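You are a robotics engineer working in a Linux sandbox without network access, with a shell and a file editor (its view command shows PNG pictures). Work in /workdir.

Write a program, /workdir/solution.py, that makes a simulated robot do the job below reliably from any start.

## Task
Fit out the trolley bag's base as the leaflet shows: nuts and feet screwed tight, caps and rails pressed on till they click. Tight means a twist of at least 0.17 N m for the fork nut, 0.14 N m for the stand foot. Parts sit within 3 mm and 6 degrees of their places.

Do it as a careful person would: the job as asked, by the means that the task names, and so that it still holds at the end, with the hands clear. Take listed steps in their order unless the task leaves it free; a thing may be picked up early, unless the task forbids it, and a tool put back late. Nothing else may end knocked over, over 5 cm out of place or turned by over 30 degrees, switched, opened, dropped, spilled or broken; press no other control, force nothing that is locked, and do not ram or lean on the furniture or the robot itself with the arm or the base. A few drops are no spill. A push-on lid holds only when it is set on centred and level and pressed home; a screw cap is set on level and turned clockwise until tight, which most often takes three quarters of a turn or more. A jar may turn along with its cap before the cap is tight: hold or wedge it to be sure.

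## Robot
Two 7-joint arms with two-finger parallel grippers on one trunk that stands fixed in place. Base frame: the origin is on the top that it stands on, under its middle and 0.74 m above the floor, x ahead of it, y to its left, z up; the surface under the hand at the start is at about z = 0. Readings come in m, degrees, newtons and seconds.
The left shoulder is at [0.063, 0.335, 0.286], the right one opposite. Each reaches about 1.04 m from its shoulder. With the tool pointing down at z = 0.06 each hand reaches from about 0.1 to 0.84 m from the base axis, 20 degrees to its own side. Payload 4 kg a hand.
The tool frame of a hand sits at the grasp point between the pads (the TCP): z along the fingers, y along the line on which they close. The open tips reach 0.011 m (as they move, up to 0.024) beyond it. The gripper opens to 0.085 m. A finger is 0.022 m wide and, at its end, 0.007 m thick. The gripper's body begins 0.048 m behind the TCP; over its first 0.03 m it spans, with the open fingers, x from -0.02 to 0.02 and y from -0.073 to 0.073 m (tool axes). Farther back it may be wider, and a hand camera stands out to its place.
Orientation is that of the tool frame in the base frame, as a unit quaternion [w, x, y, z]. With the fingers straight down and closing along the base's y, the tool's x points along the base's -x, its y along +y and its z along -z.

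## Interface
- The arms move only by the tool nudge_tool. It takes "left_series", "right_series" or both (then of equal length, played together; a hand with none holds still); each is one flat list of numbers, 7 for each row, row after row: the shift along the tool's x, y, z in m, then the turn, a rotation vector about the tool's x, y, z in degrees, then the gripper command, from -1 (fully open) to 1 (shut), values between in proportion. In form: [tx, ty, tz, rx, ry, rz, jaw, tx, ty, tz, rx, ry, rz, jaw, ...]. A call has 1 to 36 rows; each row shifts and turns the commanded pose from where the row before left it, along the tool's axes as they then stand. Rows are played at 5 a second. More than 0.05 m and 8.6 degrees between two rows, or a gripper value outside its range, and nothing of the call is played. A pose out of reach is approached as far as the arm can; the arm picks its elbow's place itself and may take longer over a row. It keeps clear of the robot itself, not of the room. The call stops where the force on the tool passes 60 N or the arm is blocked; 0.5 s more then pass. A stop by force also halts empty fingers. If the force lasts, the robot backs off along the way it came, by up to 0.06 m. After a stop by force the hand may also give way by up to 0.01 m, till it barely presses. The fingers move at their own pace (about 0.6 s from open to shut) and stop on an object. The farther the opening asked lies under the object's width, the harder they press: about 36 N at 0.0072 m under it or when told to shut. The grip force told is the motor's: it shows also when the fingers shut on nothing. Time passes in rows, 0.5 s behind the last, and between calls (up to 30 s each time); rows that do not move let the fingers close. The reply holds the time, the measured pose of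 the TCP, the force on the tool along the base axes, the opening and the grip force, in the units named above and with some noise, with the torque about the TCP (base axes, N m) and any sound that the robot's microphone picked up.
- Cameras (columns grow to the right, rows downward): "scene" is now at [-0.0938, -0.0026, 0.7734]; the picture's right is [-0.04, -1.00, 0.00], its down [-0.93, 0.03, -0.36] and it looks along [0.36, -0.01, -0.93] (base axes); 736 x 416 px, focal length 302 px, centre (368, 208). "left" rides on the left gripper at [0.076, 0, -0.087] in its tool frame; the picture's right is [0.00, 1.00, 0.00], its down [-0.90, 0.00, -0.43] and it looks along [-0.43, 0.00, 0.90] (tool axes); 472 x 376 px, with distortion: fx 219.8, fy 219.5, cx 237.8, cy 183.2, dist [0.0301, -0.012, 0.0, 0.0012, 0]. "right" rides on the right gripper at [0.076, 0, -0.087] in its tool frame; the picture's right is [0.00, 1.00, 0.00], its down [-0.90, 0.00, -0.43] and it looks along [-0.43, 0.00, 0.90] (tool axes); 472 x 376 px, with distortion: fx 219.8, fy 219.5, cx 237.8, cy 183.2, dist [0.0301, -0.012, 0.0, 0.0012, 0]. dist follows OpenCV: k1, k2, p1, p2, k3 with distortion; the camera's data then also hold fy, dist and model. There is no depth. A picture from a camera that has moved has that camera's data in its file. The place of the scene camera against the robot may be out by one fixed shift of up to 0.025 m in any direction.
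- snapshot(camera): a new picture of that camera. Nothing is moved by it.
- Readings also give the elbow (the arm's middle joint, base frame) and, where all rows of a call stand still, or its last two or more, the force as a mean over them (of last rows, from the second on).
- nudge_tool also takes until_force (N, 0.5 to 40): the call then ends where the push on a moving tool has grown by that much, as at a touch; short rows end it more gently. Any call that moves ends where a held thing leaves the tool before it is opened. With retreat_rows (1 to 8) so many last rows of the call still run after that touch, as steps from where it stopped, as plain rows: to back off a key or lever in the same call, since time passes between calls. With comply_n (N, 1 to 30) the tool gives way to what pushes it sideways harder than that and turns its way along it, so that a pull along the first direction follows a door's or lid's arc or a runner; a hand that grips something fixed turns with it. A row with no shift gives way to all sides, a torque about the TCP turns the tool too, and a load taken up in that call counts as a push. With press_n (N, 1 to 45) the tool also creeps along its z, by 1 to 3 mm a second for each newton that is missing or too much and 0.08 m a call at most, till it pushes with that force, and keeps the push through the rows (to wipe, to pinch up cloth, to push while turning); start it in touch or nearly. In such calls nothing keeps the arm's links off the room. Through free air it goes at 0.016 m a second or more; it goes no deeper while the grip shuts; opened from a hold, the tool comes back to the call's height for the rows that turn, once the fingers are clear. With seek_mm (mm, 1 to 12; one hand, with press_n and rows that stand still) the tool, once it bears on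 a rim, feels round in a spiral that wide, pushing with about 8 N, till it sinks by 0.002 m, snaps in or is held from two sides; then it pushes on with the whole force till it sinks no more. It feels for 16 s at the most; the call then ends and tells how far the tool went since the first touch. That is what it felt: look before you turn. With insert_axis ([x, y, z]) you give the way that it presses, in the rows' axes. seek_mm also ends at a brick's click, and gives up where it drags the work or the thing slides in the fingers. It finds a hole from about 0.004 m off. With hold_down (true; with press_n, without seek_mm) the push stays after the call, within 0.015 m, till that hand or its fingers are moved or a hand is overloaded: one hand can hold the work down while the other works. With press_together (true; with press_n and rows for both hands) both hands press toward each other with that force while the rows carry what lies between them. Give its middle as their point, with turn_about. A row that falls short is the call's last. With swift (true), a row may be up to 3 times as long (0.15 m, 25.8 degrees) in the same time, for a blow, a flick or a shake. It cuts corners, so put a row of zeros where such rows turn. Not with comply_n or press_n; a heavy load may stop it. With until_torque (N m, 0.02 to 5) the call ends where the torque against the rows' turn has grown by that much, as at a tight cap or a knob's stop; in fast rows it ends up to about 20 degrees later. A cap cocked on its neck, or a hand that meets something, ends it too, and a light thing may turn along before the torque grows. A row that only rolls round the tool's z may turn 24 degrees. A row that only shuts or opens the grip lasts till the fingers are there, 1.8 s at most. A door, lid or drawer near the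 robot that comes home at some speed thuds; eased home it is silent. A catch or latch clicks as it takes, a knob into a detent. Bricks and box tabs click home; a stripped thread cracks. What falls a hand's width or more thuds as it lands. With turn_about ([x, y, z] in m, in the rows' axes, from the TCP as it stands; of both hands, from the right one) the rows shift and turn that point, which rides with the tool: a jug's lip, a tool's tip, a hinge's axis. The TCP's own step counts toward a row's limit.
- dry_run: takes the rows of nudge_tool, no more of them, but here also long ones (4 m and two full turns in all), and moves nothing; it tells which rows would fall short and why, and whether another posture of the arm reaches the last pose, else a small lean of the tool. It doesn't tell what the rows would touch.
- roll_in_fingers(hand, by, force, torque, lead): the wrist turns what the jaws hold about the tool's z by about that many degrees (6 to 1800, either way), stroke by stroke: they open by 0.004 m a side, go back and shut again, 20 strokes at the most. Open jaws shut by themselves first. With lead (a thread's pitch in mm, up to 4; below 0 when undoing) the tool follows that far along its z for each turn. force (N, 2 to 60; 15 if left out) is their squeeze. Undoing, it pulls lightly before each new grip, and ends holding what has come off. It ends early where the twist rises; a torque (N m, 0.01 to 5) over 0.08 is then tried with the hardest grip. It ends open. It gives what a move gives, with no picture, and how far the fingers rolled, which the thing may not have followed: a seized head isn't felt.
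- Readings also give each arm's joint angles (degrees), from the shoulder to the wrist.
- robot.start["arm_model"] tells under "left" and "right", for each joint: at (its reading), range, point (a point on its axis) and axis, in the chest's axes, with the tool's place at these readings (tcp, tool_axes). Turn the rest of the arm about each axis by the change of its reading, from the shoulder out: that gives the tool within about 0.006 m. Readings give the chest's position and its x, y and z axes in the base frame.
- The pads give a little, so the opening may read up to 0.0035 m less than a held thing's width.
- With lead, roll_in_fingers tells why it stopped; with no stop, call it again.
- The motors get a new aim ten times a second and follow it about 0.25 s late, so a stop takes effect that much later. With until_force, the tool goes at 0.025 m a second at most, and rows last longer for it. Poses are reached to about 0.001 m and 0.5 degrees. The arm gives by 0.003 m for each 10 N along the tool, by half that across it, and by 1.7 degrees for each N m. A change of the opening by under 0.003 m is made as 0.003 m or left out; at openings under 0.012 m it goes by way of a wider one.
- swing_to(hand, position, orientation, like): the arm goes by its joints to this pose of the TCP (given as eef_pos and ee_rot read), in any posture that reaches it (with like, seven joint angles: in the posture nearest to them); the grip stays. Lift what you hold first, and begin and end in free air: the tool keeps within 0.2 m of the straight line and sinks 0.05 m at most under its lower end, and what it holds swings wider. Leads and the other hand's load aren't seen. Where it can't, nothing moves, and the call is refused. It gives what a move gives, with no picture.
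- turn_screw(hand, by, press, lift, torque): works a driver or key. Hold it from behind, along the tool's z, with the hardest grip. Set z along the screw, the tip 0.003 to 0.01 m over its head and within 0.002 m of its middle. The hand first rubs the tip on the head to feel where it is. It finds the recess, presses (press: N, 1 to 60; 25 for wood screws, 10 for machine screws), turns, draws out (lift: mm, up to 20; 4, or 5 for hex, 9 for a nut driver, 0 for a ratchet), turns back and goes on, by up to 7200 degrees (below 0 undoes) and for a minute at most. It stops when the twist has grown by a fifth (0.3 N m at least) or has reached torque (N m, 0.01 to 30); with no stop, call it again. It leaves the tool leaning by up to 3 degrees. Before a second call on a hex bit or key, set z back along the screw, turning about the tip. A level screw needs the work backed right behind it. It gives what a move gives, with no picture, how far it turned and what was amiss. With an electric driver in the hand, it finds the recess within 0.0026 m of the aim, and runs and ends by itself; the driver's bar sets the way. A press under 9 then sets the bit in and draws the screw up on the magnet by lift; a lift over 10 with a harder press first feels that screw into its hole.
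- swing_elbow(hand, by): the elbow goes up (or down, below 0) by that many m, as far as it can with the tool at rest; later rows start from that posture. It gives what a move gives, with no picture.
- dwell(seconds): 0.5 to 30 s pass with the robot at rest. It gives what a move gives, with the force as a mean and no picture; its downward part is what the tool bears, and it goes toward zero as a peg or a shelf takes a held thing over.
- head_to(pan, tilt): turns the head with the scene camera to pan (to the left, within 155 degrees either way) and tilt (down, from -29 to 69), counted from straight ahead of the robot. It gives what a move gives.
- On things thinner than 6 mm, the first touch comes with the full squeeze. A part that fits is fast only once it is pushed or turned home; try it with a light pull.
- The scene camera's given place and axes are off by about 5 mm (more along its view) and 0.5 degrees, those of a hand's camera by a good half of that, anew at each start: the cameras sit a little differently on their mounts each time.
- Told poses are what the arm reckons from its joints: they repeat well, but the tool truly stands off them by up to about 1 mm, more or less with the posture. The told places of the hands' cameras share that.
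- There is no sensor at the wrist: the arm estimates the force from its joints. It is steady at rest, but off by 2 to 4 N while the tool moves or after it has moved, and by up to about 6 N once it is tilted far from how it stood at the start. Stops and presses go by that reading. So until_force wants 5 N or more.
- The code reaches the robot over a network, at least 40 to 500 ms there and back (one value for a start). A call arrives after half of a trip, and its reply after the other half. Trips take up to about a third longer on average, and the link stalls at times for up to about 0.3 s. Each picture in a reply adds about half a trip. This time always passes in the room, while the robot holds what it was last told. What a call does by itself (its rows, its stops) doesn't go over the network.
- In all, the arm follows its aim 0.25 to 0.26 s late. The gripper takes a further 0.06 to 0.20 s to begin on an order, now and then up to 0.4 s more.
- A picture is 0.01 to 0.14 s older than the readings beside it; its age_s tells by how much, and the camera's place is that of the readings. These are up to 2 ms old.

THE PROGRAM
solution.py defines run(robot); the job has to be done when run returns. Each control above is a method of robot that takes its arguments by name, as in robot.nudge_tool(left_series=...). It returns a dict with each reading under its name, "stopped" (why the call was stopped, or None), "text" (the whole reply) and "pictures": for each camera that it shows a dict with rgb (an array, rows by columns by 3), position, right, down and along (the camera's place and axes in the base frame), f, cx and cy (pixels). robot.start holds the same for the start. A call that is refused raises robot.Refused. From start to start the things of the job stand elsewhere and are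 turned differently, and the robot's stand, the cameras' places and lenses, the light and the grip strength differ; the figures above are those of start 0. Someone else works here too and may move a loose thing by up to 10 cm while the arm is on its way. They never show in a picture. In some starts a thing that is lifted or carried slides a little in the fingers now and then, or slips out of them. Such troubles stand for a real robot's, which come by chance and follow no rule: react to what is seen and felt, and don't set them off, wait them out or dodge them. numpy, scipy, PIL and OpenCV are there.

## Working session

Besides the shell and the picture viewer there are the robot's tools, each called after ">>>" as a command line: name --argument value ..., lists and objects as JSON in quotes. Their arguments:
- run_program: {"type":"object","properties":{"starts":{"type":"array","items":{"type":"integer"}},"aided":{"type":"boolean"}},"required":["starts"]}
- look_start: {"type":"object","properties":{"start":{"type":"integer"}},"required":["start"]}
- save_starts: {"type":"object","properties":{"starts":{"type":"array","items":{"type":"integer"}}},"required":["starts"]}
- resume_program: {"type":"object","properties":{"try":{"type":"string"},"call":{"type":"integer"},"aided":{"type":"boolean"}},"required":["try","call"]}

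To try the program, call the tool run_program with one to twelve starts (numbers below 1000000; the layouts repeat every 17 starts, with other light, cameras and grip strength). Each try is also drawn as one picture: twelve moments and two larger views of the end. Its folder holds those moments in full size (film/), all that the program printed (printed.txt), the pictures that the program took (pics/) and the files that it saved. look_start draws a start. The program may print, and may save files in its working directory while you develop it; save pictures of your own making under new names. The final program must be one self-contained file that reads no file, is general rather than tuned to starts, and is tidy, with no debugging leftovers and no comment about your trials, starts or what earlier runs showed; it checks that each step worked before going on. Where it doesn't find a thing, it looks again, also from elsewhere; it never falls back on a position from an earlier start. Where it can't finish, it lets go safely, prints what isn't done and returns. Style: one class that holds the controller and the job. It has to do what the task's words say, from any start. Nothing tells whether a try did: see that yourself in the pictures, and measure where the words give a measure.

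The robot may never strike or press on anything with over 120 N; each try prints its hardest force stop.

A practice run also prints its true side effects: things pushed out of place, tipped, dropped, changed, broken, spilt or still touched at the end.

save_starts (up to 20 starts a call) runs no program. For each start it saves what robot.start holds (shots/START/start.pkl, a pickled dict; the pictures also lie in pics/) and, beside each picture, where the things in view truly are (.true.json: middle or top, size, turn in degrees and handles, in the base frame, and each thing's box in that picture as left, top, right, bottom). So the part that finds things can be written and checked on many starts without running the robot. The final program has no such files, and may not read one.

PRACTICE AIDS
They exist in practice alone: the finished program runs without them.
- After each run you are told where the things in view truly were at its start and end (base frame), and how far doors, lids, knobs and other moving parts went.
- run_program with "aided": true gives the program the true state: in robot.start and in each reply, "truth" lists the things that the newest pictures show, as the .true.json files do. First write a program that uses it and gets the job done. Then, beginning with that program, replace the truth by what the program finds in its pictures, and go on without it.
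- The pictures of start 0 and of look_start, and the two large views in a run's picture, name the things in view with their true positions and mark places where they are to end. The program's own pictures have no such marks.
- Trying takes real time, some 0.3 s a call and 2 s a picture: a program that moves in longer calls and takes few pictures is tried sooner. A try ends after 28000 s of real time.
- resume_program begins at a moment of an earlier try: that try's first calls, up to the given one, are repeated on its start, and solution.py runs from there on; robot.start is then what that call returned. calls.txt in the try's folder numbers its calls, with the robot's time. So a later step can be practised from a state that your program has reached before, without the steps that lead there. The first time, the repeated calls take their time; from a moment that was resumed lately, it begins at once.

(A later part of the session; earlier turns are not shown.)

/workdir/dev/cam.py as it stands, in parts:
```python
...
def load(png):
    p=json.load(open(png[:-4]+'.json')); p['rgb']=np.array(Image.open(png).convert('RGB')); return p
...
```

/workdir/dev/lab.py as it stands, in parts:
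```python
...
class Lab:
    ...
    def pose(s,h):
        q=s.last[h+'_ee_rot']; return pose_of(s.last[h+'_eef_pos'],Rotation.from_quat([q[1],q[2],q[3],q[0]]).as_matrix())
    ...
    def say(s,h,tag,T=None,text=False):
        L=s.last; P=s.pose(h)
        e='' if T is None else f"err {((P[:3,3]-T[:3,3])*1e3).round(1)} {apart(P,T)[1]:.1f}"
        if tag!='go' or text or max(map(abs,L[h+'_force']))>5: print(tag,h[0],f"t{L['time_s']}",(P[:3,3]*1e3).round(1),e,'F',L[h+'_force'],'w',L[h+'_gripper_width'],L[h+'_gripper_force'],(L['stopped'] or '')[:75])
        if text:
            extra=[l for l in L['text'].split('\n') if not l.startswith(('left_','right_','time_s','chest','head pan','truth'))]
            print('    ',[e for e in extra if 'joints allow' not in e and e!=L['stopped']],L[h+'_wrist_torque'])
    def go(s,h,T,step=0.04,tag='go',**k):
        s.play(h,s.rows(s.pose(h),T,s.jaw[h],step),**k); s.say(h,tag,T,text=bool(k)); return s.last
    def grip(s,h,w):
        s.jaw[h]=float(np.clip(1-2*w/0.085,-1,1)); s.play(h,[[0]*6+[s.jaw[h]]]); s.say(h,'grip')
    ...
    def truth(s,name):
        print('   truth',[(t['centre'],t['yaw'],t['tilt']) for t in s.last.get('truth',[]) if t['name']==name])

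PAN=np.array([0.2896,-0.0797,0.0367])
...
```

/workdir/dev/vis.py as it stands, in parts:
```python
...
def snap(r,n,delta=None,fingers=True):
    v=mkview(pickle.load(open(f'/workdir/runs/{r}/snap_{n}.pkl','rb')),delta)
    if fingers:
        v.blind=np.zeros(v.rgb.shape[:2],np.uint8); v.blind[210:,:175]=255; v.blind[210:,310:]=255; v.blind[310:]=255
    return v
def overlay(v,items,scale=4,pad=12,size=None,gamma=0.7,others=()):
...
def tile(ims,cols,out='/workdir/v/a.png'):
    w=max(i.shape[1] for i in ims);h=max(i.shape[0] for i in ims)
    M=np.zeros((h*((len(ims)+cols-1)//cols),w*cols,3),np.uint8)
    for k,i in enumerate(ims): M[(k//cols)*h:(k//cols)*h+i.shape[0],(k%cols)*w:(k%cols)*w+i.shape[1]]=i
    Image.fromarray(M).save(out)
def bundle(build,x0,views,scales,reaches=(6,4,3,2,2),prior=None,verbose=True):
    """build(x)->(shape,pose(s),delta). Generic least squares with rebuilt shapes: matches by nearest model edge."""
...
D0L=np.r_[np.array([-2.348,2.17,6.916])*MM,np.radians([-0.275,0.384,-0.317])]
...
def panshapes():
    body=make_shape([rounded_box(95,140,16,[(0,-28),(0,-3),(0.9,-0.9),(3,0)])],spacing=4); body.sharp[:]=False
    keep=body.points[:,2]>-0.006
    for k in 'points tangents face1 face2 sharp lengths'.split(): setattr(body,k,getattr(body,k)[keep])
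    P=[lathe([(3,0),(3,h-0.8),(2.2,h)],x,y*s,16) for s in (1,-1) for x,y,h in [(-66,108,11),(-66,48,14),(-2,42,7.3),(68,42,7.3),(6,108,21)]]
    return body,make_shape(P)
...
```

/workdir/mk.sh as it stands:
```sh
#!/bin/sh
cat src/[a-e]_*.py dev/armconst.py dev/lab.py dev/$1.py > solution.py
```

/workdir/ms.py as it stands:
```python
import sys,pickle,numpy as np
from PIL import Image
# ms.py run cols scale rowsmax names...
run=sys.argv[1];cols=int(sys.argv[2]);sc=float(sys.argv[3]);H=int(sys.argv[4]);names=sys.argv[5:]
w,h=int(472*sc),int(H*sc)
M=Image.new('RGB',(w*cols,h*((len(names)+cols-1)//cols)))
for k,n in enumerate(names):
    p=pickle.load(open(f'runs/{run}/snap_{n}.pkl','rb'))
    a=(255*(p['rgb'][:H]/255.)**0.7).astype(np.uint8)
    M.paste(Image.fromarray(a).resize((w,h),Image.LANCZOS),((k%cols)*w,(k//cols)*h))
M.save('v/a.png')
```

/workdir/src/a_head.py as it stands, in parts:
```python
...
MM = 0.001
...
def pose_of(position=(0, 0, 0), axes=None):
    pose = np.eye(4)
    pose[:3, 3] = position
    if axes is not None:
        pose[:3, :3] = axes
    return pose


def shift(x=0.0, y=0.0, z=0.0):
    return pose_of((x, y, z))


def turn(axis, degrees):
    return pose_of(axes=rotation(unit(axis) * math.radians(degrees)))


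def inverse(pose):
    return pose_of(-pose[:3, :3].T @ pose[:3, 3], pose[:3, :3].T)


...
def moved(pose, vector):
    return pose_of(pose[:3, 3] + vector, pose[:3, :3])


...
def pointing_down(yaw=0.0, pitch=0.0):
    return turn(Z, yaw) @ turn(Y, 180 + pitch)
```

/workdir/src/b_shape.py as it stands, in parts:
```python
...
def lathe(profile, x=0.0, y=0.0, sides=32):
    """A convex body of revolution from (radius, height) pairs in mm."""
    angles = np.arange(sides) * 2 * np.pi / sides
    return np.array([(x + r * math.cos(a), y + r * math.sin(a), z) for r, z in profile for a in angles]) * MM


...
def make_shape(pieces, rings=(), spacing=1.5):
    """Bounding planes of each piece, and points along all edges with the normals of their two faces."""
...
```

View /workdir/v/a.png

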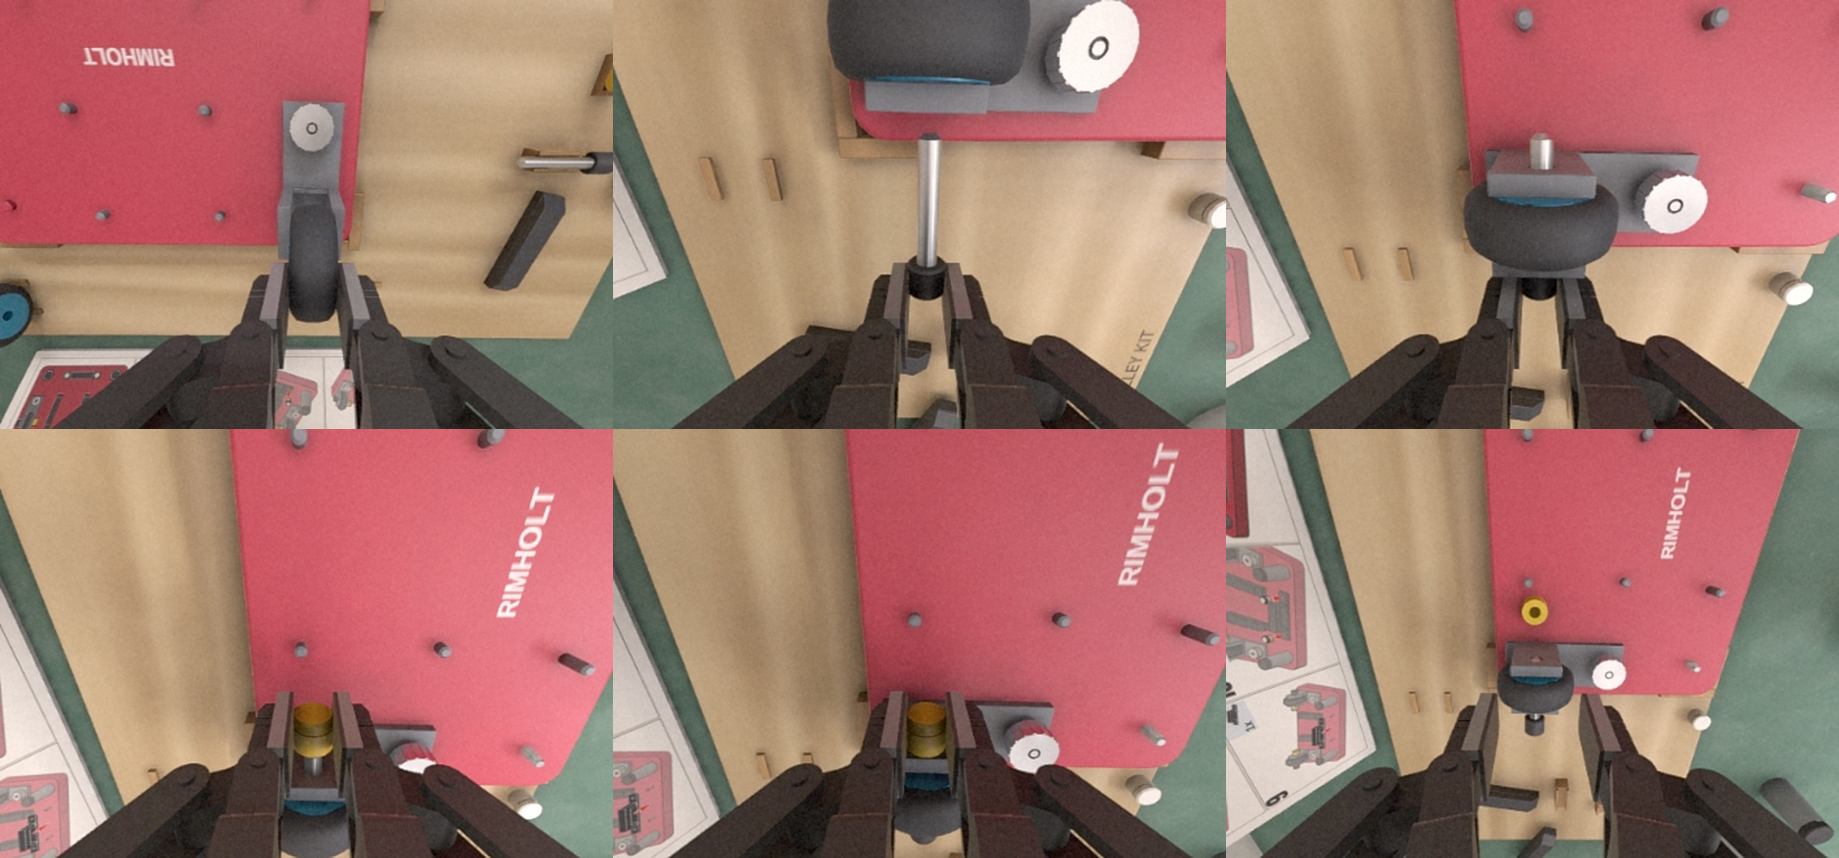

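```bash
cd /workdir; grep -n "" runs/010_start0/calls.txt | sed -n '28,36p;60,80p' | tr '\n' ';'; cat > dev/m7.py <<'E'
exec(open('/workdir/dev/vis.py').read())
def toolpose(r,n,h='left'):
    r=pickle.load(open(f'runs/{r}/snap_{n}.pkl','rb'))['readings']; q=r[h+'_ee_rot']
    return pose_of(r[h+'_eef_pos'],Rotation.from_quat([q[1],q[2],q[3],q[0]]).as_matrix())
body,studs=panshapes()
for n in ['wh_hover','pin_in','cap_hover']:
    v=snap('010_start0',n,D0L); v.blind[195:]=255
    x,sd=bundle(lambda x:(studs,shift(0.2896+x[0]*MM,-0.0797+x[1]*MM,0.0367+x[2]*MM)@turn(Z,x[3]),None),np.zeros(4),[v],[1,1,1,.3],reaches=(3,2,2)); print(n,x,sd)
cap=make_shape([lathe([(9,0),(9,14.5),(8,15.5)])])
v=snap('010_start0','cap_hover',D0L,False); T=toolpose('010_start0','cap_hover')
G=T@shift(-0.0125,0,0.02)@turn(Y,90)
x,sd=bundle(lambda x:(cap,T@shift(*(x*MM))@inverse(T)@G,None),np.zeros(3),[v],[1,.3,1.5],reaches=(4,3,2,2)); print(x,sd)
tile([overlay(v,[(cap,T@shift(*(x*MM))@inverse(T)@G)],size=400)],1)
E
python3 dev/m7.py
```

```text
28:28 104.0 s nudge_tool;29:29 108.7 s nudge_tool;30:30 114.7 s nudge_tool;31:31 119.2 s nudge_tool;32:32 125.1 s nudge_tool;33:33 130.4 s nudge_tool;34:34 130.6 s snapshot;35:35 131.8 s dwell;36:36 142.8 s roll_in_fingers;60:60 175.6 s snapshot;61:61 178.7 s nudge_tool;62:62 179.1 s snapshot;63:63 180.6 s nudge_tool;64:64 181.6 s nudge_tool;65:65 181.8 s snapshot;66:66 182.9 s nudge_tool;67:67 185.1 s swing_to;68:68 186.2 s nudge_tool;69:69 187.4 s nudge_tool;70:70 188.7 s nudge_tool;71:71 190.1 s nudge_tool;72:72 192.8 s swing_to;73:73 194.1 s nudge_tool;74:74 194.2 s snapshot;75:75 195.5 s nudge_tool;76:76 195.7 s snapshot;77:77 196.6 s nudge_tool;78:78 196.7 s snapshot;79:79 197.6 s nudge_tool;80:80 197.7 s snapshot;rms 0.188 inl 0.8986021643890103 n 138
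wh_hover [ 0.573  0.049 -0.873  0.086] [0.053 0.103 0.178 0.051]
rms 0.167 inl 0.8433237595933369 n 122
pin_in [ 0.108 -0.279 -0.353  0.21 ] [0.048 0.023 0.082 0.023]
rms 0.162 inl 0.8982275041639177 n 113
cap_hover [ 0.095 -0.506 -0.707  0.191] [0.036 0.027 0.079 0.022]
rms 0.21 inl 0.5987751758541237 n 54
[-0.454  0.173 -1.5  ] [0.281 0.048 0.357]
```

View /workdir/v/a.png

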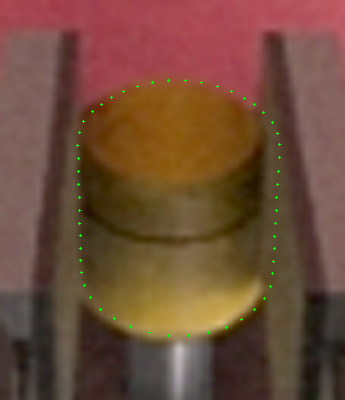

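```bash
cd /workdir; cat > dev/e7.py <<'E'
def run(robot):
    d=Lab(robot); h='left'
    AX=PAN+[0.062,0.108,0.035]
    T=pose_of(AX+[0,-0.019-0.0125,0.020-0.0018])@pointing_down(90)
    d.go(h,moved(T,[0,-0.016,0]),step=0.003)
    for k in range(4):
        d.go(h,moved(T,[0,-0.009+k*0.002,0]),step=0.002,until_force=8); d.snap(h,f'cap{k}'); d.truth('axle pin'); d.truth('axle cap')
    d.grip(h,0.03); d.go(h,moved(d.pose(h),Z*0.07)); d.snap(h,'cap_done');d.truth('axle pin'); d.truth('axle cap')
    d.grip(h,0.085)
    T=pose_of(AX+[0,-0.002,0.010])@pointing_down(0)
    d.go(h,moved(T,Z*0.07)); d.snap(h,'sq_hover'); d.go(h,T,step=0.005,until_force=6)
    for w in (0.078,0.074,0.070,0.066,0.062):
        d.grip(h,w); d.say(h,'sq',text=True); d.snap(h,f'sq{int(w*1000)}'); d.truth('axle pin'); d.truth('axle cap')
    d.grip(h,0.085); d.go(h,moved(T,Z*0.07)); d.snap(h,'sq_done'); d.truth('axle pin'); d.truth('axle cap'); d.truth('trolley wheel')
E
./mk.sh e7
```

```text
(no output)
```

>>> resume_program --try "010_start0" --call 73 --aided true

```text
start 0: the program ran to its end; ended at 225 s after 29 calls; force stops 0; side effects: none; picture: runs/011_start0/film.png
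truly, at the start (base frame, m): grab handle middle [0.442, -0.302, 0.026], turned 163.0 degrees; wheel fork middle [0.461, 0.282, 0.033], turned 100.0 degrees; trolley wheel middle [0.455, 0.085, 0.037], turned -29.0 degrees; axle pin middle [0.32, 0.208, 0.027], turned -180.0 degrees; wheel fork middle [0.341, -0.495, 0.024], turned -87.0 degrees; trolley wheel middle [0.455, -0.245, 0.037], turned -29.0 degrees; axle pin middle [0.321, -0.367, 0.027], turned 0.0 degrees; fork nut middle [0.061, 0.093, 0.008], turned 124.0 degrees; axle cap middle [0.267, 0.23, 0.026], turned 180.0 degrees; skid rail middle [0.392, 0.21, 0.018], turned 79.0 degrees; stand foot middle [0.06, 0.215, 0.031], turned -76.0 degrees; handle cap middle [0.187, 0.1, 0.016], turned 127.0 degrees; axle cap middle [0.267, -0.39, 0.026], turned 0.0 degrees; skid rail middle [0.349, 0.311, 0.016], turned -23.0 degrees; stand foot middle [0.235, -0.288, 0.04], turned -95.0 degrees; handle cap middle [0.227, -0.356, 0.016], turned -14.0 degrees
truly, at the end (base frame, m): grab handle middle [0.442, -0.302, 0.026], turned 163.0 degrees; wheel fork middle [0.329, 0.028, 0.061], turned -91.0 degrees; trolley wheel middle [0.352, 0.027, 0.072], turned -180.0 degrees; axle pin middle [0.352, 0.029, 0.072], turned 180.0 degrees; wheel fork middle [0.341, -0.495, 0.024], turned -87.0 degrees; trolley wheel middle [0.455, -0.245, 0.037], turned -1.0 degrees; axle pin middle [0.321, -0.367, 0.027], turned 0.0 degrees; fork nut middle [0.296, 0.028, 0.051], turned 52.0 degrees; axle cap middle [0.352, 0.0, 0.072], turned 180.0 degrees; skid rail middle [0.392, 0.21, 0.018], turned 79.0 degrees; stand foot middle [0.06, 0.215, 0.031], turned -76.0 degrees; handle cap middle [0.187, 0.1, 0.016], turned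 127.0 degrees; axle cap middle [0.267, -0.39, 0.026], turned 0.0 degrees; skid rail middle [0.349, 0.311, 0.016], turned -22.0 degrees; stand foot middle [0.235, -0.288, 0.04], turned -95.0 degrees; handle cap middle [0.227, -0.356, 0.016], turned -14.0 degrees
  truth [([0.352, 0.03, 0.072], 180.0, 90), ([0.321, -0.367, 0.027], 0.0, 90)]
   truth [([0.352, 0.0, 0.072], 180.0, 90), ([0.267, -0.39, 0.026], 0.0, 90)]
grip l t201.1 [351.6  -6.2  89.9]  F [-1.5, 1.3, 0.6] w 0.0304 0.0 
   truth [([0.352, 0.03, 0.072], 180.0, 90), ([0.321, -0.367, 0.027], 0.0, 90)]
   truth [([0.352, 0.0, 0.072], 180.0, 90), ([0.267, -0.39, 0.026], 0.0, 90)]
grip l t204.0 [351.4  -6.6 159.3]  F [-1.7, 0.9, 1.9] w 0.0851 0.0 
go l t210.8 [352.   26.2  82. ] err [ 0.4 -0.1  0.3] 0.5 F [-1.3, 0.6, -0.1] w 0.0851 0.0 
     [] [0.01, -0.24, 0.12]
grip l t211.9 [351.8  26.1  81.8]  F [-1.2, 0.9, 0.1] w 0.078 0.1 
sq l t211.9 [351.8  26.1  81.8]  F [-1.2, 0.9, 0.1] w 0.078 0.1 
     [] [0.03, -0.24, 0.16]
   truth [([0.352, 0.03, 0.072], 180.0, 90), ([0.321, -0.367, 0.027], 0.0, 90)]
   truth [([0.352, 0.0, 0.072], 180.0, 90), ([0.267, -0.39, 0.026], 0.0, 90)]
grip l t213.4 [351.9  26.1  81.8]  F [-1.1, 0.9, 0.1] w 0.0738 0.1 
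sq l t213.4 [351.9  26.1  81.8]  F [-1.1, 0.9, 0.1] w 0.0738 0.1 
     [] [0.02, -0.25, 0.17]
   truth [([0.352, 0.03, 0.072], 180.0, 90), ([0.321, -0.367, 0.027], 0.0, 90)]
   truth [([0.352, 0.0, 0.072], 180.0, 90), ([0.267, -0.39, 0.026], 0.0, 90)]
grip l t215.0 [351.9  26.1  81.8]  F [-1.2, 0.9, 0.1] w 0.0703 0.2 
sq l t215.0 [351.9  26.1  81.8]  F [-1.2, 0.9, 0.1] w 0.0703 0.2 
     [] [0.03, -0.27, 0.16]
   truth [([0.352, 0.03, 0.072], -180.0, 90), ([0.321, -0.367, 0.027], 0.0, 90)]
   truth [([0.352, -0.001, 0.072], -180.0, 90), ([0.267, -0.39, 0.026], 0.0, 90)]
grip l t216.7 [351.9  26.1  82. ]  F [-1.2, 1.0, 0.2] w 0.07 10.4 
sq l t216.7 [351.9  26.1  82. ]  F [-1.2, 1.0, 0.2] w 0.07 10.4 
     [] [0.0, -0.26, 0.16]
   truth [([0.352, 0.03, 0.072], -180.0, 90), ([0.321, -0.367, 0.027], 0.0, 90)]
   truth [([0.352, 0.0, 0.072], 179.0, 90), ([0.267, -0.39, 0.026], 0.0, 90)]
grip l t222.6 [352.   26.   82.6]  F [-1.3, 0.7, -0.1] w 0.0693 21.6 
sq l t222.6 [352.   26.   82.6]  F [-1.3, 0.7, -0.1] w 0.0693 21.6 
     ['heard: snap'] [0.13, -0.22, 0.07]
   truth [([0.352, 0.029, 0.072], 179.0, 90), ([0.321, -0.367, 0.027], 0.0, 90)]
   truth [([0.352, 0.0, 0.072], 179.0, 90), ([0.267, -0.39, 0.026], 0.0, 90)]
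grip l t223.8 [352.   26.   82.6]  F [-1.2, 0.9, -0.1] w 0.0851 0.1 
   truth [([0.352, 0.029, 0.072], 180.0, 90), ([0.321, -0.367, 0.027], 0.0, 90)]
   truth [([0.352, 0.0, 0.072], 180.0, 90), ([0.267, -0.39, 0.026], 0.0, 90)]
   truth [([0.352, 0.027, 0.072], -180.0, 90), ([0.455, -0.245, 0.037], -1.0, 90)]
```

```bash
cd /workdir; head -22 runs/011*/printed.txt | cut -c1-130; python3 ms.py 011_start0 3 1.3 330 cap_done sq62 sq_done
```

```text
go l t196.3 [351.6 -12.1  90.8] err [0.  0.1 0.9] 0.4 F [-0.9, 0.9, -0.4] w 0.0175 36.2 
     [] [0.0, -0.23, -0.01]
   truth [([0.352, 0.029, 0.072], 180.0, 90), ([0.321, -0.367, 0.027], 0.0, 90)]
   truth [([0.352, -0.006, 0.072], 180.0, 90), ([0.267, -0.39, 0.026], 0.0, 90)]
go l t197.6 [351.6 -10.5  89.8] err [ 0.  -0.3 -0.1] 0.2 F [-0.8, 1.6, 0.1] w 0.0175 35.4 
     [] [-0.08, -0.11, 0.02]
   truth [([0.352, 0.029, 0.072], 180.0, 90), ([0.321, -0.367, 0.027], 0.0, 90)]
   truth [([0.352, -0.004, 0.072], 180.0, 90), ([0.267, -0.39, 0.026], 0.0, 90)]
go l t198.8 [351.5  -7.9  89.8] err [-0.1  0.3 -0.1] 0.3 F [-0.9, 1.2, 0.8] w 0.0175 35.5 
     [] [-0.1, -0.15, 0.16]
   truth [([0.352, 0.03, 0.072], 180.0, 90), ([0.321, -0.367, 0.027], 0.0, 90)]
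   truth [([0.352, -0.002, 0.072], -180.0, 90), ([0.267, -0.39, 0.026], 0.0, 90)]
go l t199.9 [351.6  -6.3  90. ] err [ 0.  -0.1  0.1] 0.4 F [-1.5, 1.0, 0.8] w 0.0175 36.3 
     [] [0.08, -0.38, 0.19]
   truth [([0.352, 0.03, 0.072], 180.0, 90), ([0.321, -0.367, 0.027], 0.0, 90)]
   truth [([0.352, 0.0, 0.072], 180.0, 90), ([0.267, -0.39, 0.026], 0.0, 90)]
grip l t201.1 [351.6  -6.2  89.9]  F [-1.5, 1.3, 0.6] w 0.0304 0.0 
   truth [([0.352, 0.03, 0.072], 180.0, 90), ([0.321, -0.367, 0.027], 0.0, 90)]
   truth [([0.352, 0.0, 0.072], 180.0, 90), ([0.267, -0.39, 0.026], 0.0, 90)]
grip l t204.0 [351.4  -6.6 159.3]  F [-1.7, 0.9, 1.9] w 0.0851 0.0 
go l t210.8 [352.   26.2  82. ] err [ 0.4 -0.1  0.3] 0.5 F [-1.3, 0.6, -0.1] w 0.0851 0.0 
     [] [0.01, -0.24, 0.12]
```

View /workdir/v/a.png

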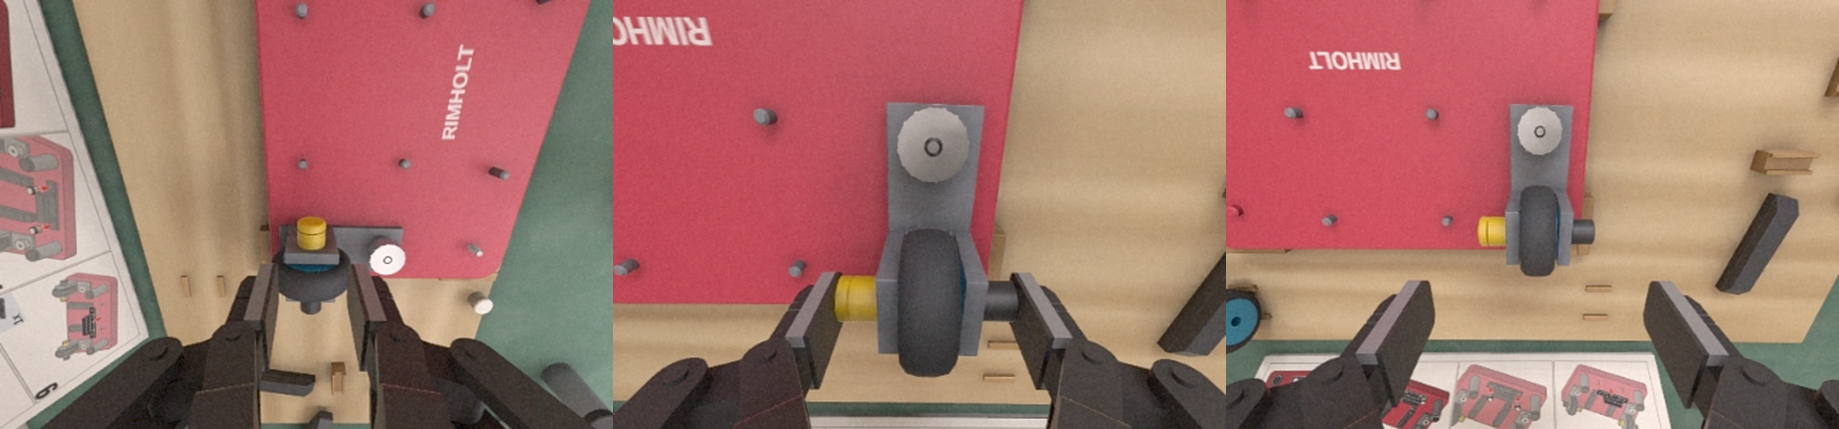

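```bash
cd /workdir && ls && ls src dev runs && cat src/a_head.py src/b_shape.py
```

```text
dev
mk.sh
mont.py
ms.py
pics
runs
shots
solution.py
src
start0
tab.py
v
dev:
armconst.py
base.py
cam.py
e1.py
e2.py
e3.py
e4.py
e5.py
e6.py
e7.py
k1.py
lab.py
m1.py
m2.py
m3.py
m4.py
m5.py
m6.py
m7.py
vis.py

runs:
002_start1
003_start0
004_start0
005_start0
006_start0
007_start0
008_start0
008_start17
009_start0
010_start0
011_start0

src:
a_head.py
b_shape.py
c_vision.py
d_arm.py
"""Fits out the trolley bag's base as its leaflet shows.

Lengths are in metres. A pose is a 4x4 matrix; a part's own z is its upright or its axis.
"""
import itertools
import math
from types import SimpleNamespace as Bag

import cv2
import numpy as np
from scipy.spatial import ConvexHull
from scipy.spatial.transform import Rotation

MM = 0.001
X, Y, Z = np.eye(3)
HANDS = ("left", "right")


# ---------------------------------------------------------------- poses

def unit(v):
    v = np.asarray(v, float)
    return v / np.linalg.norm(v, axis=-1, keepdims=True)


def rotation(vector):
    return cv2.Rodrigues(np.asarray(vector, float))[0]


def rotation_vector(matrix):
    return Rotation.from_matrix(matrix[:3, :3]).as_rotvec()


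def pose_of(position=(0, 0, 0), axes=None):
    pose = np.eye(4)
    pose[:3, 3] = position
    if axes is not None:
        pose[:3, :3] = axes
    return pose


def shift(x=0.0, y=0.0, z=0.0):
    return pose_of((x, y, z))


def turn(axis, degrees):
    return pose_of(axes=rotation(unit(axis) * math.radians(degrees)))


def inverse(pose):
    return pose_of(-pose[:3, :3].T @ pose[:3, 3], pose[:3, :3].T)


def carry(pose, points):
    return np.asarray(points, float) @ pose[:3, :3].T + pose[:3, 3]


def moved(pose, vector):
    return pose_of(pose[:3, 3] + vector, pose[:3, :3])


def twisted(pose, twist):
    """The pose shifted by twist[:3] and turned about its origin by twist[3:], in outer axes."""
    return pose_of(pose[:3, 3] + twist[:3], rotation(twist[3:]) @ pose[:3, :3])


def angle_between(a, b):
    return math.degrees(math.acos(np.clip(unit(a) @ unit(b), -1, 1)))


def apart(a, b):
    """Distance and angle in degrees between two poses."""
    cosine = (np.trace(a[:3, :3].T @ b[:3, :3]) - 1) / 2
    return np.linalg.norm(a[:3, 3] - b[:3, 3]), math.degrees(math.acos(np.clip(cosine, -1, 1)))


def heading(vector):
    return math.degrees(math.atan2(vector[1], vector[0]))


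def aligning(a, b):
    """The least turn that takes direction a to direction b."""
    axis = np.cross(a, b)
    if np.linalg.norm(axis) < 1e-9:
        axis = np.cross(a, X if abs(unit(a)[0]) < 0.9 else Y)
    return turn(axis, angle_between(a, b))


def pointing_down(yaw=0.0, pitch=0.0):
    return turn(Z, yaw) @ turn(Y, 180 + pitch)


# ---------------------------------------------------------------- shapes, as unions of convex pieces

def box(x0, x1, y0, y1, z0, z1):
    return np.array(list(itertools.product((x0, x1), (y0, y1), (z0, z1))), float) * MM


def lathe(profile, x=0.0, y=0.0, sides=32):
    """A convex body of revolution from (radius, height) pairs in mm."""
    angles = np.arange(sides) * 2 * np.pi / sides
    return np.array([(x + r * math.cos(a), y + r * math.sin(a), z) for r, z in profile for a in angles]) * MM


def rounded_box(half_x, half_y, radius, levels):
    """A slab with round upright corners; levels are (inset, height) pairs in mm."""
    points = []
    for (inset, z), quarter, step in itertools.product(levels, range(4), range(7)):
        a, middle = (quarter + step / 6) * np.pi / 2, (quarter + 0.5) * np.pi / 2
        points.append((math.copysign(half_x - radius, math.cos(middle)) + (radius - inset) * math.cos(a),
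                       math.copysign(half_y - radius, math.sin(middle)) + (radius - inset) * math.sin(a), z))
    return np.array(points) * MM


def ring(centre, normal, radius):
    """The rim of a hole or of a coloured disc, in mm."""
    return np.array(centre, float) * MM, np.array(normal, float), radius * MM


def make_shape(pieces, rings=(), spacing=1.5):
    """Bounding planes of each piece, and points along all edges with the normals of their two faces."""
    planes, rows = [], []
    for points in pieces:
        hull = ConvexHull(points)
        planes.append(np.unique(hull.equations.round(6) + 0.0, axis=0))
        for face, neighbours in enumerate(hull.neighbors):
            for corner, other in enumerate(neighbours):
                n1, n2 = hull.equations[face, :3], hull.equations[other, :3]
                if other > face and n1 @ n2 < 0.9999:
                    a, b = points[np.delete(hull.simplices[face], corner)]
                    length = np.linalg.norm(b - a)
                    count = max(1, round(length / (spacing * MM)))
                    rows += [np.r_[a + (b - a) * (k + 0.5) / count, (b - a) / length, n1, n2,
                                   n1 @ n2 < 0.6, length / count] for k in range(count)]
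    for centre, normal, radius in rings:
        u = aligning(Z, normal)[:3, 0]
        v = np.cross(normal, u)
        count = max(12, round(2 * np.pi * radius / (spacing * MM)))
        for a in np.arange(count) * 2 * np.pi / count:
            rows.append(np.r_[centre + radius * (u * math.cos(a) + v * math.sin(a)), v * math.cos(a) - u * math.sin(a),
                              normal, normal, 1, 2 * np.pi * radius / count])
    rows = np.array(rows)
    corners = np.vstack(pieces)
    middle = (corners.min(0) + corners.max(0)) / 2
    return Bag(pieces=pieces, planes=planes, points=rows[:, :3], tangents=rows[:, 3:6], face1=rows[:, 6:9],
               face2=rows[:, 9:12], sharp=rows[:, 12] > 0, lengths=rows[:, 13], corners=corners, middle=middle,
               radius=np.linalg.norm(corners - middle, axis=1).max())


def first_hit(shape, eye, rays):
    """Where eye + t * ray first enters the shape (t; infinite for a miss), in the shape's frame."""
    best = np.full(len(rays), np.inf)
    for planes in shape.planes:
        slope = rays @ planes[:, :3].T
        slope[np.abs(slope) < 1e-12] = 1e-12
        t = -(planes[:, :3] @ eye + planes[:, 3]) / slope
        enter, leave = np.where(slope < 0, t, -np.inf).max(1), np.where(slope > 0, t, np.inf).min(1)
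        best = np.where((enter < leave) & (leave > 0), np.minimum(best, enter), best)
    return best


def clearance(shape, points):
    """A lower bound of each point's distance from the shape; below zero inside it."""
    return np.min([(points @ planes[:, :3].T + planes[:, 3]).max(1) for planes in shape.planes], axis=0)
```

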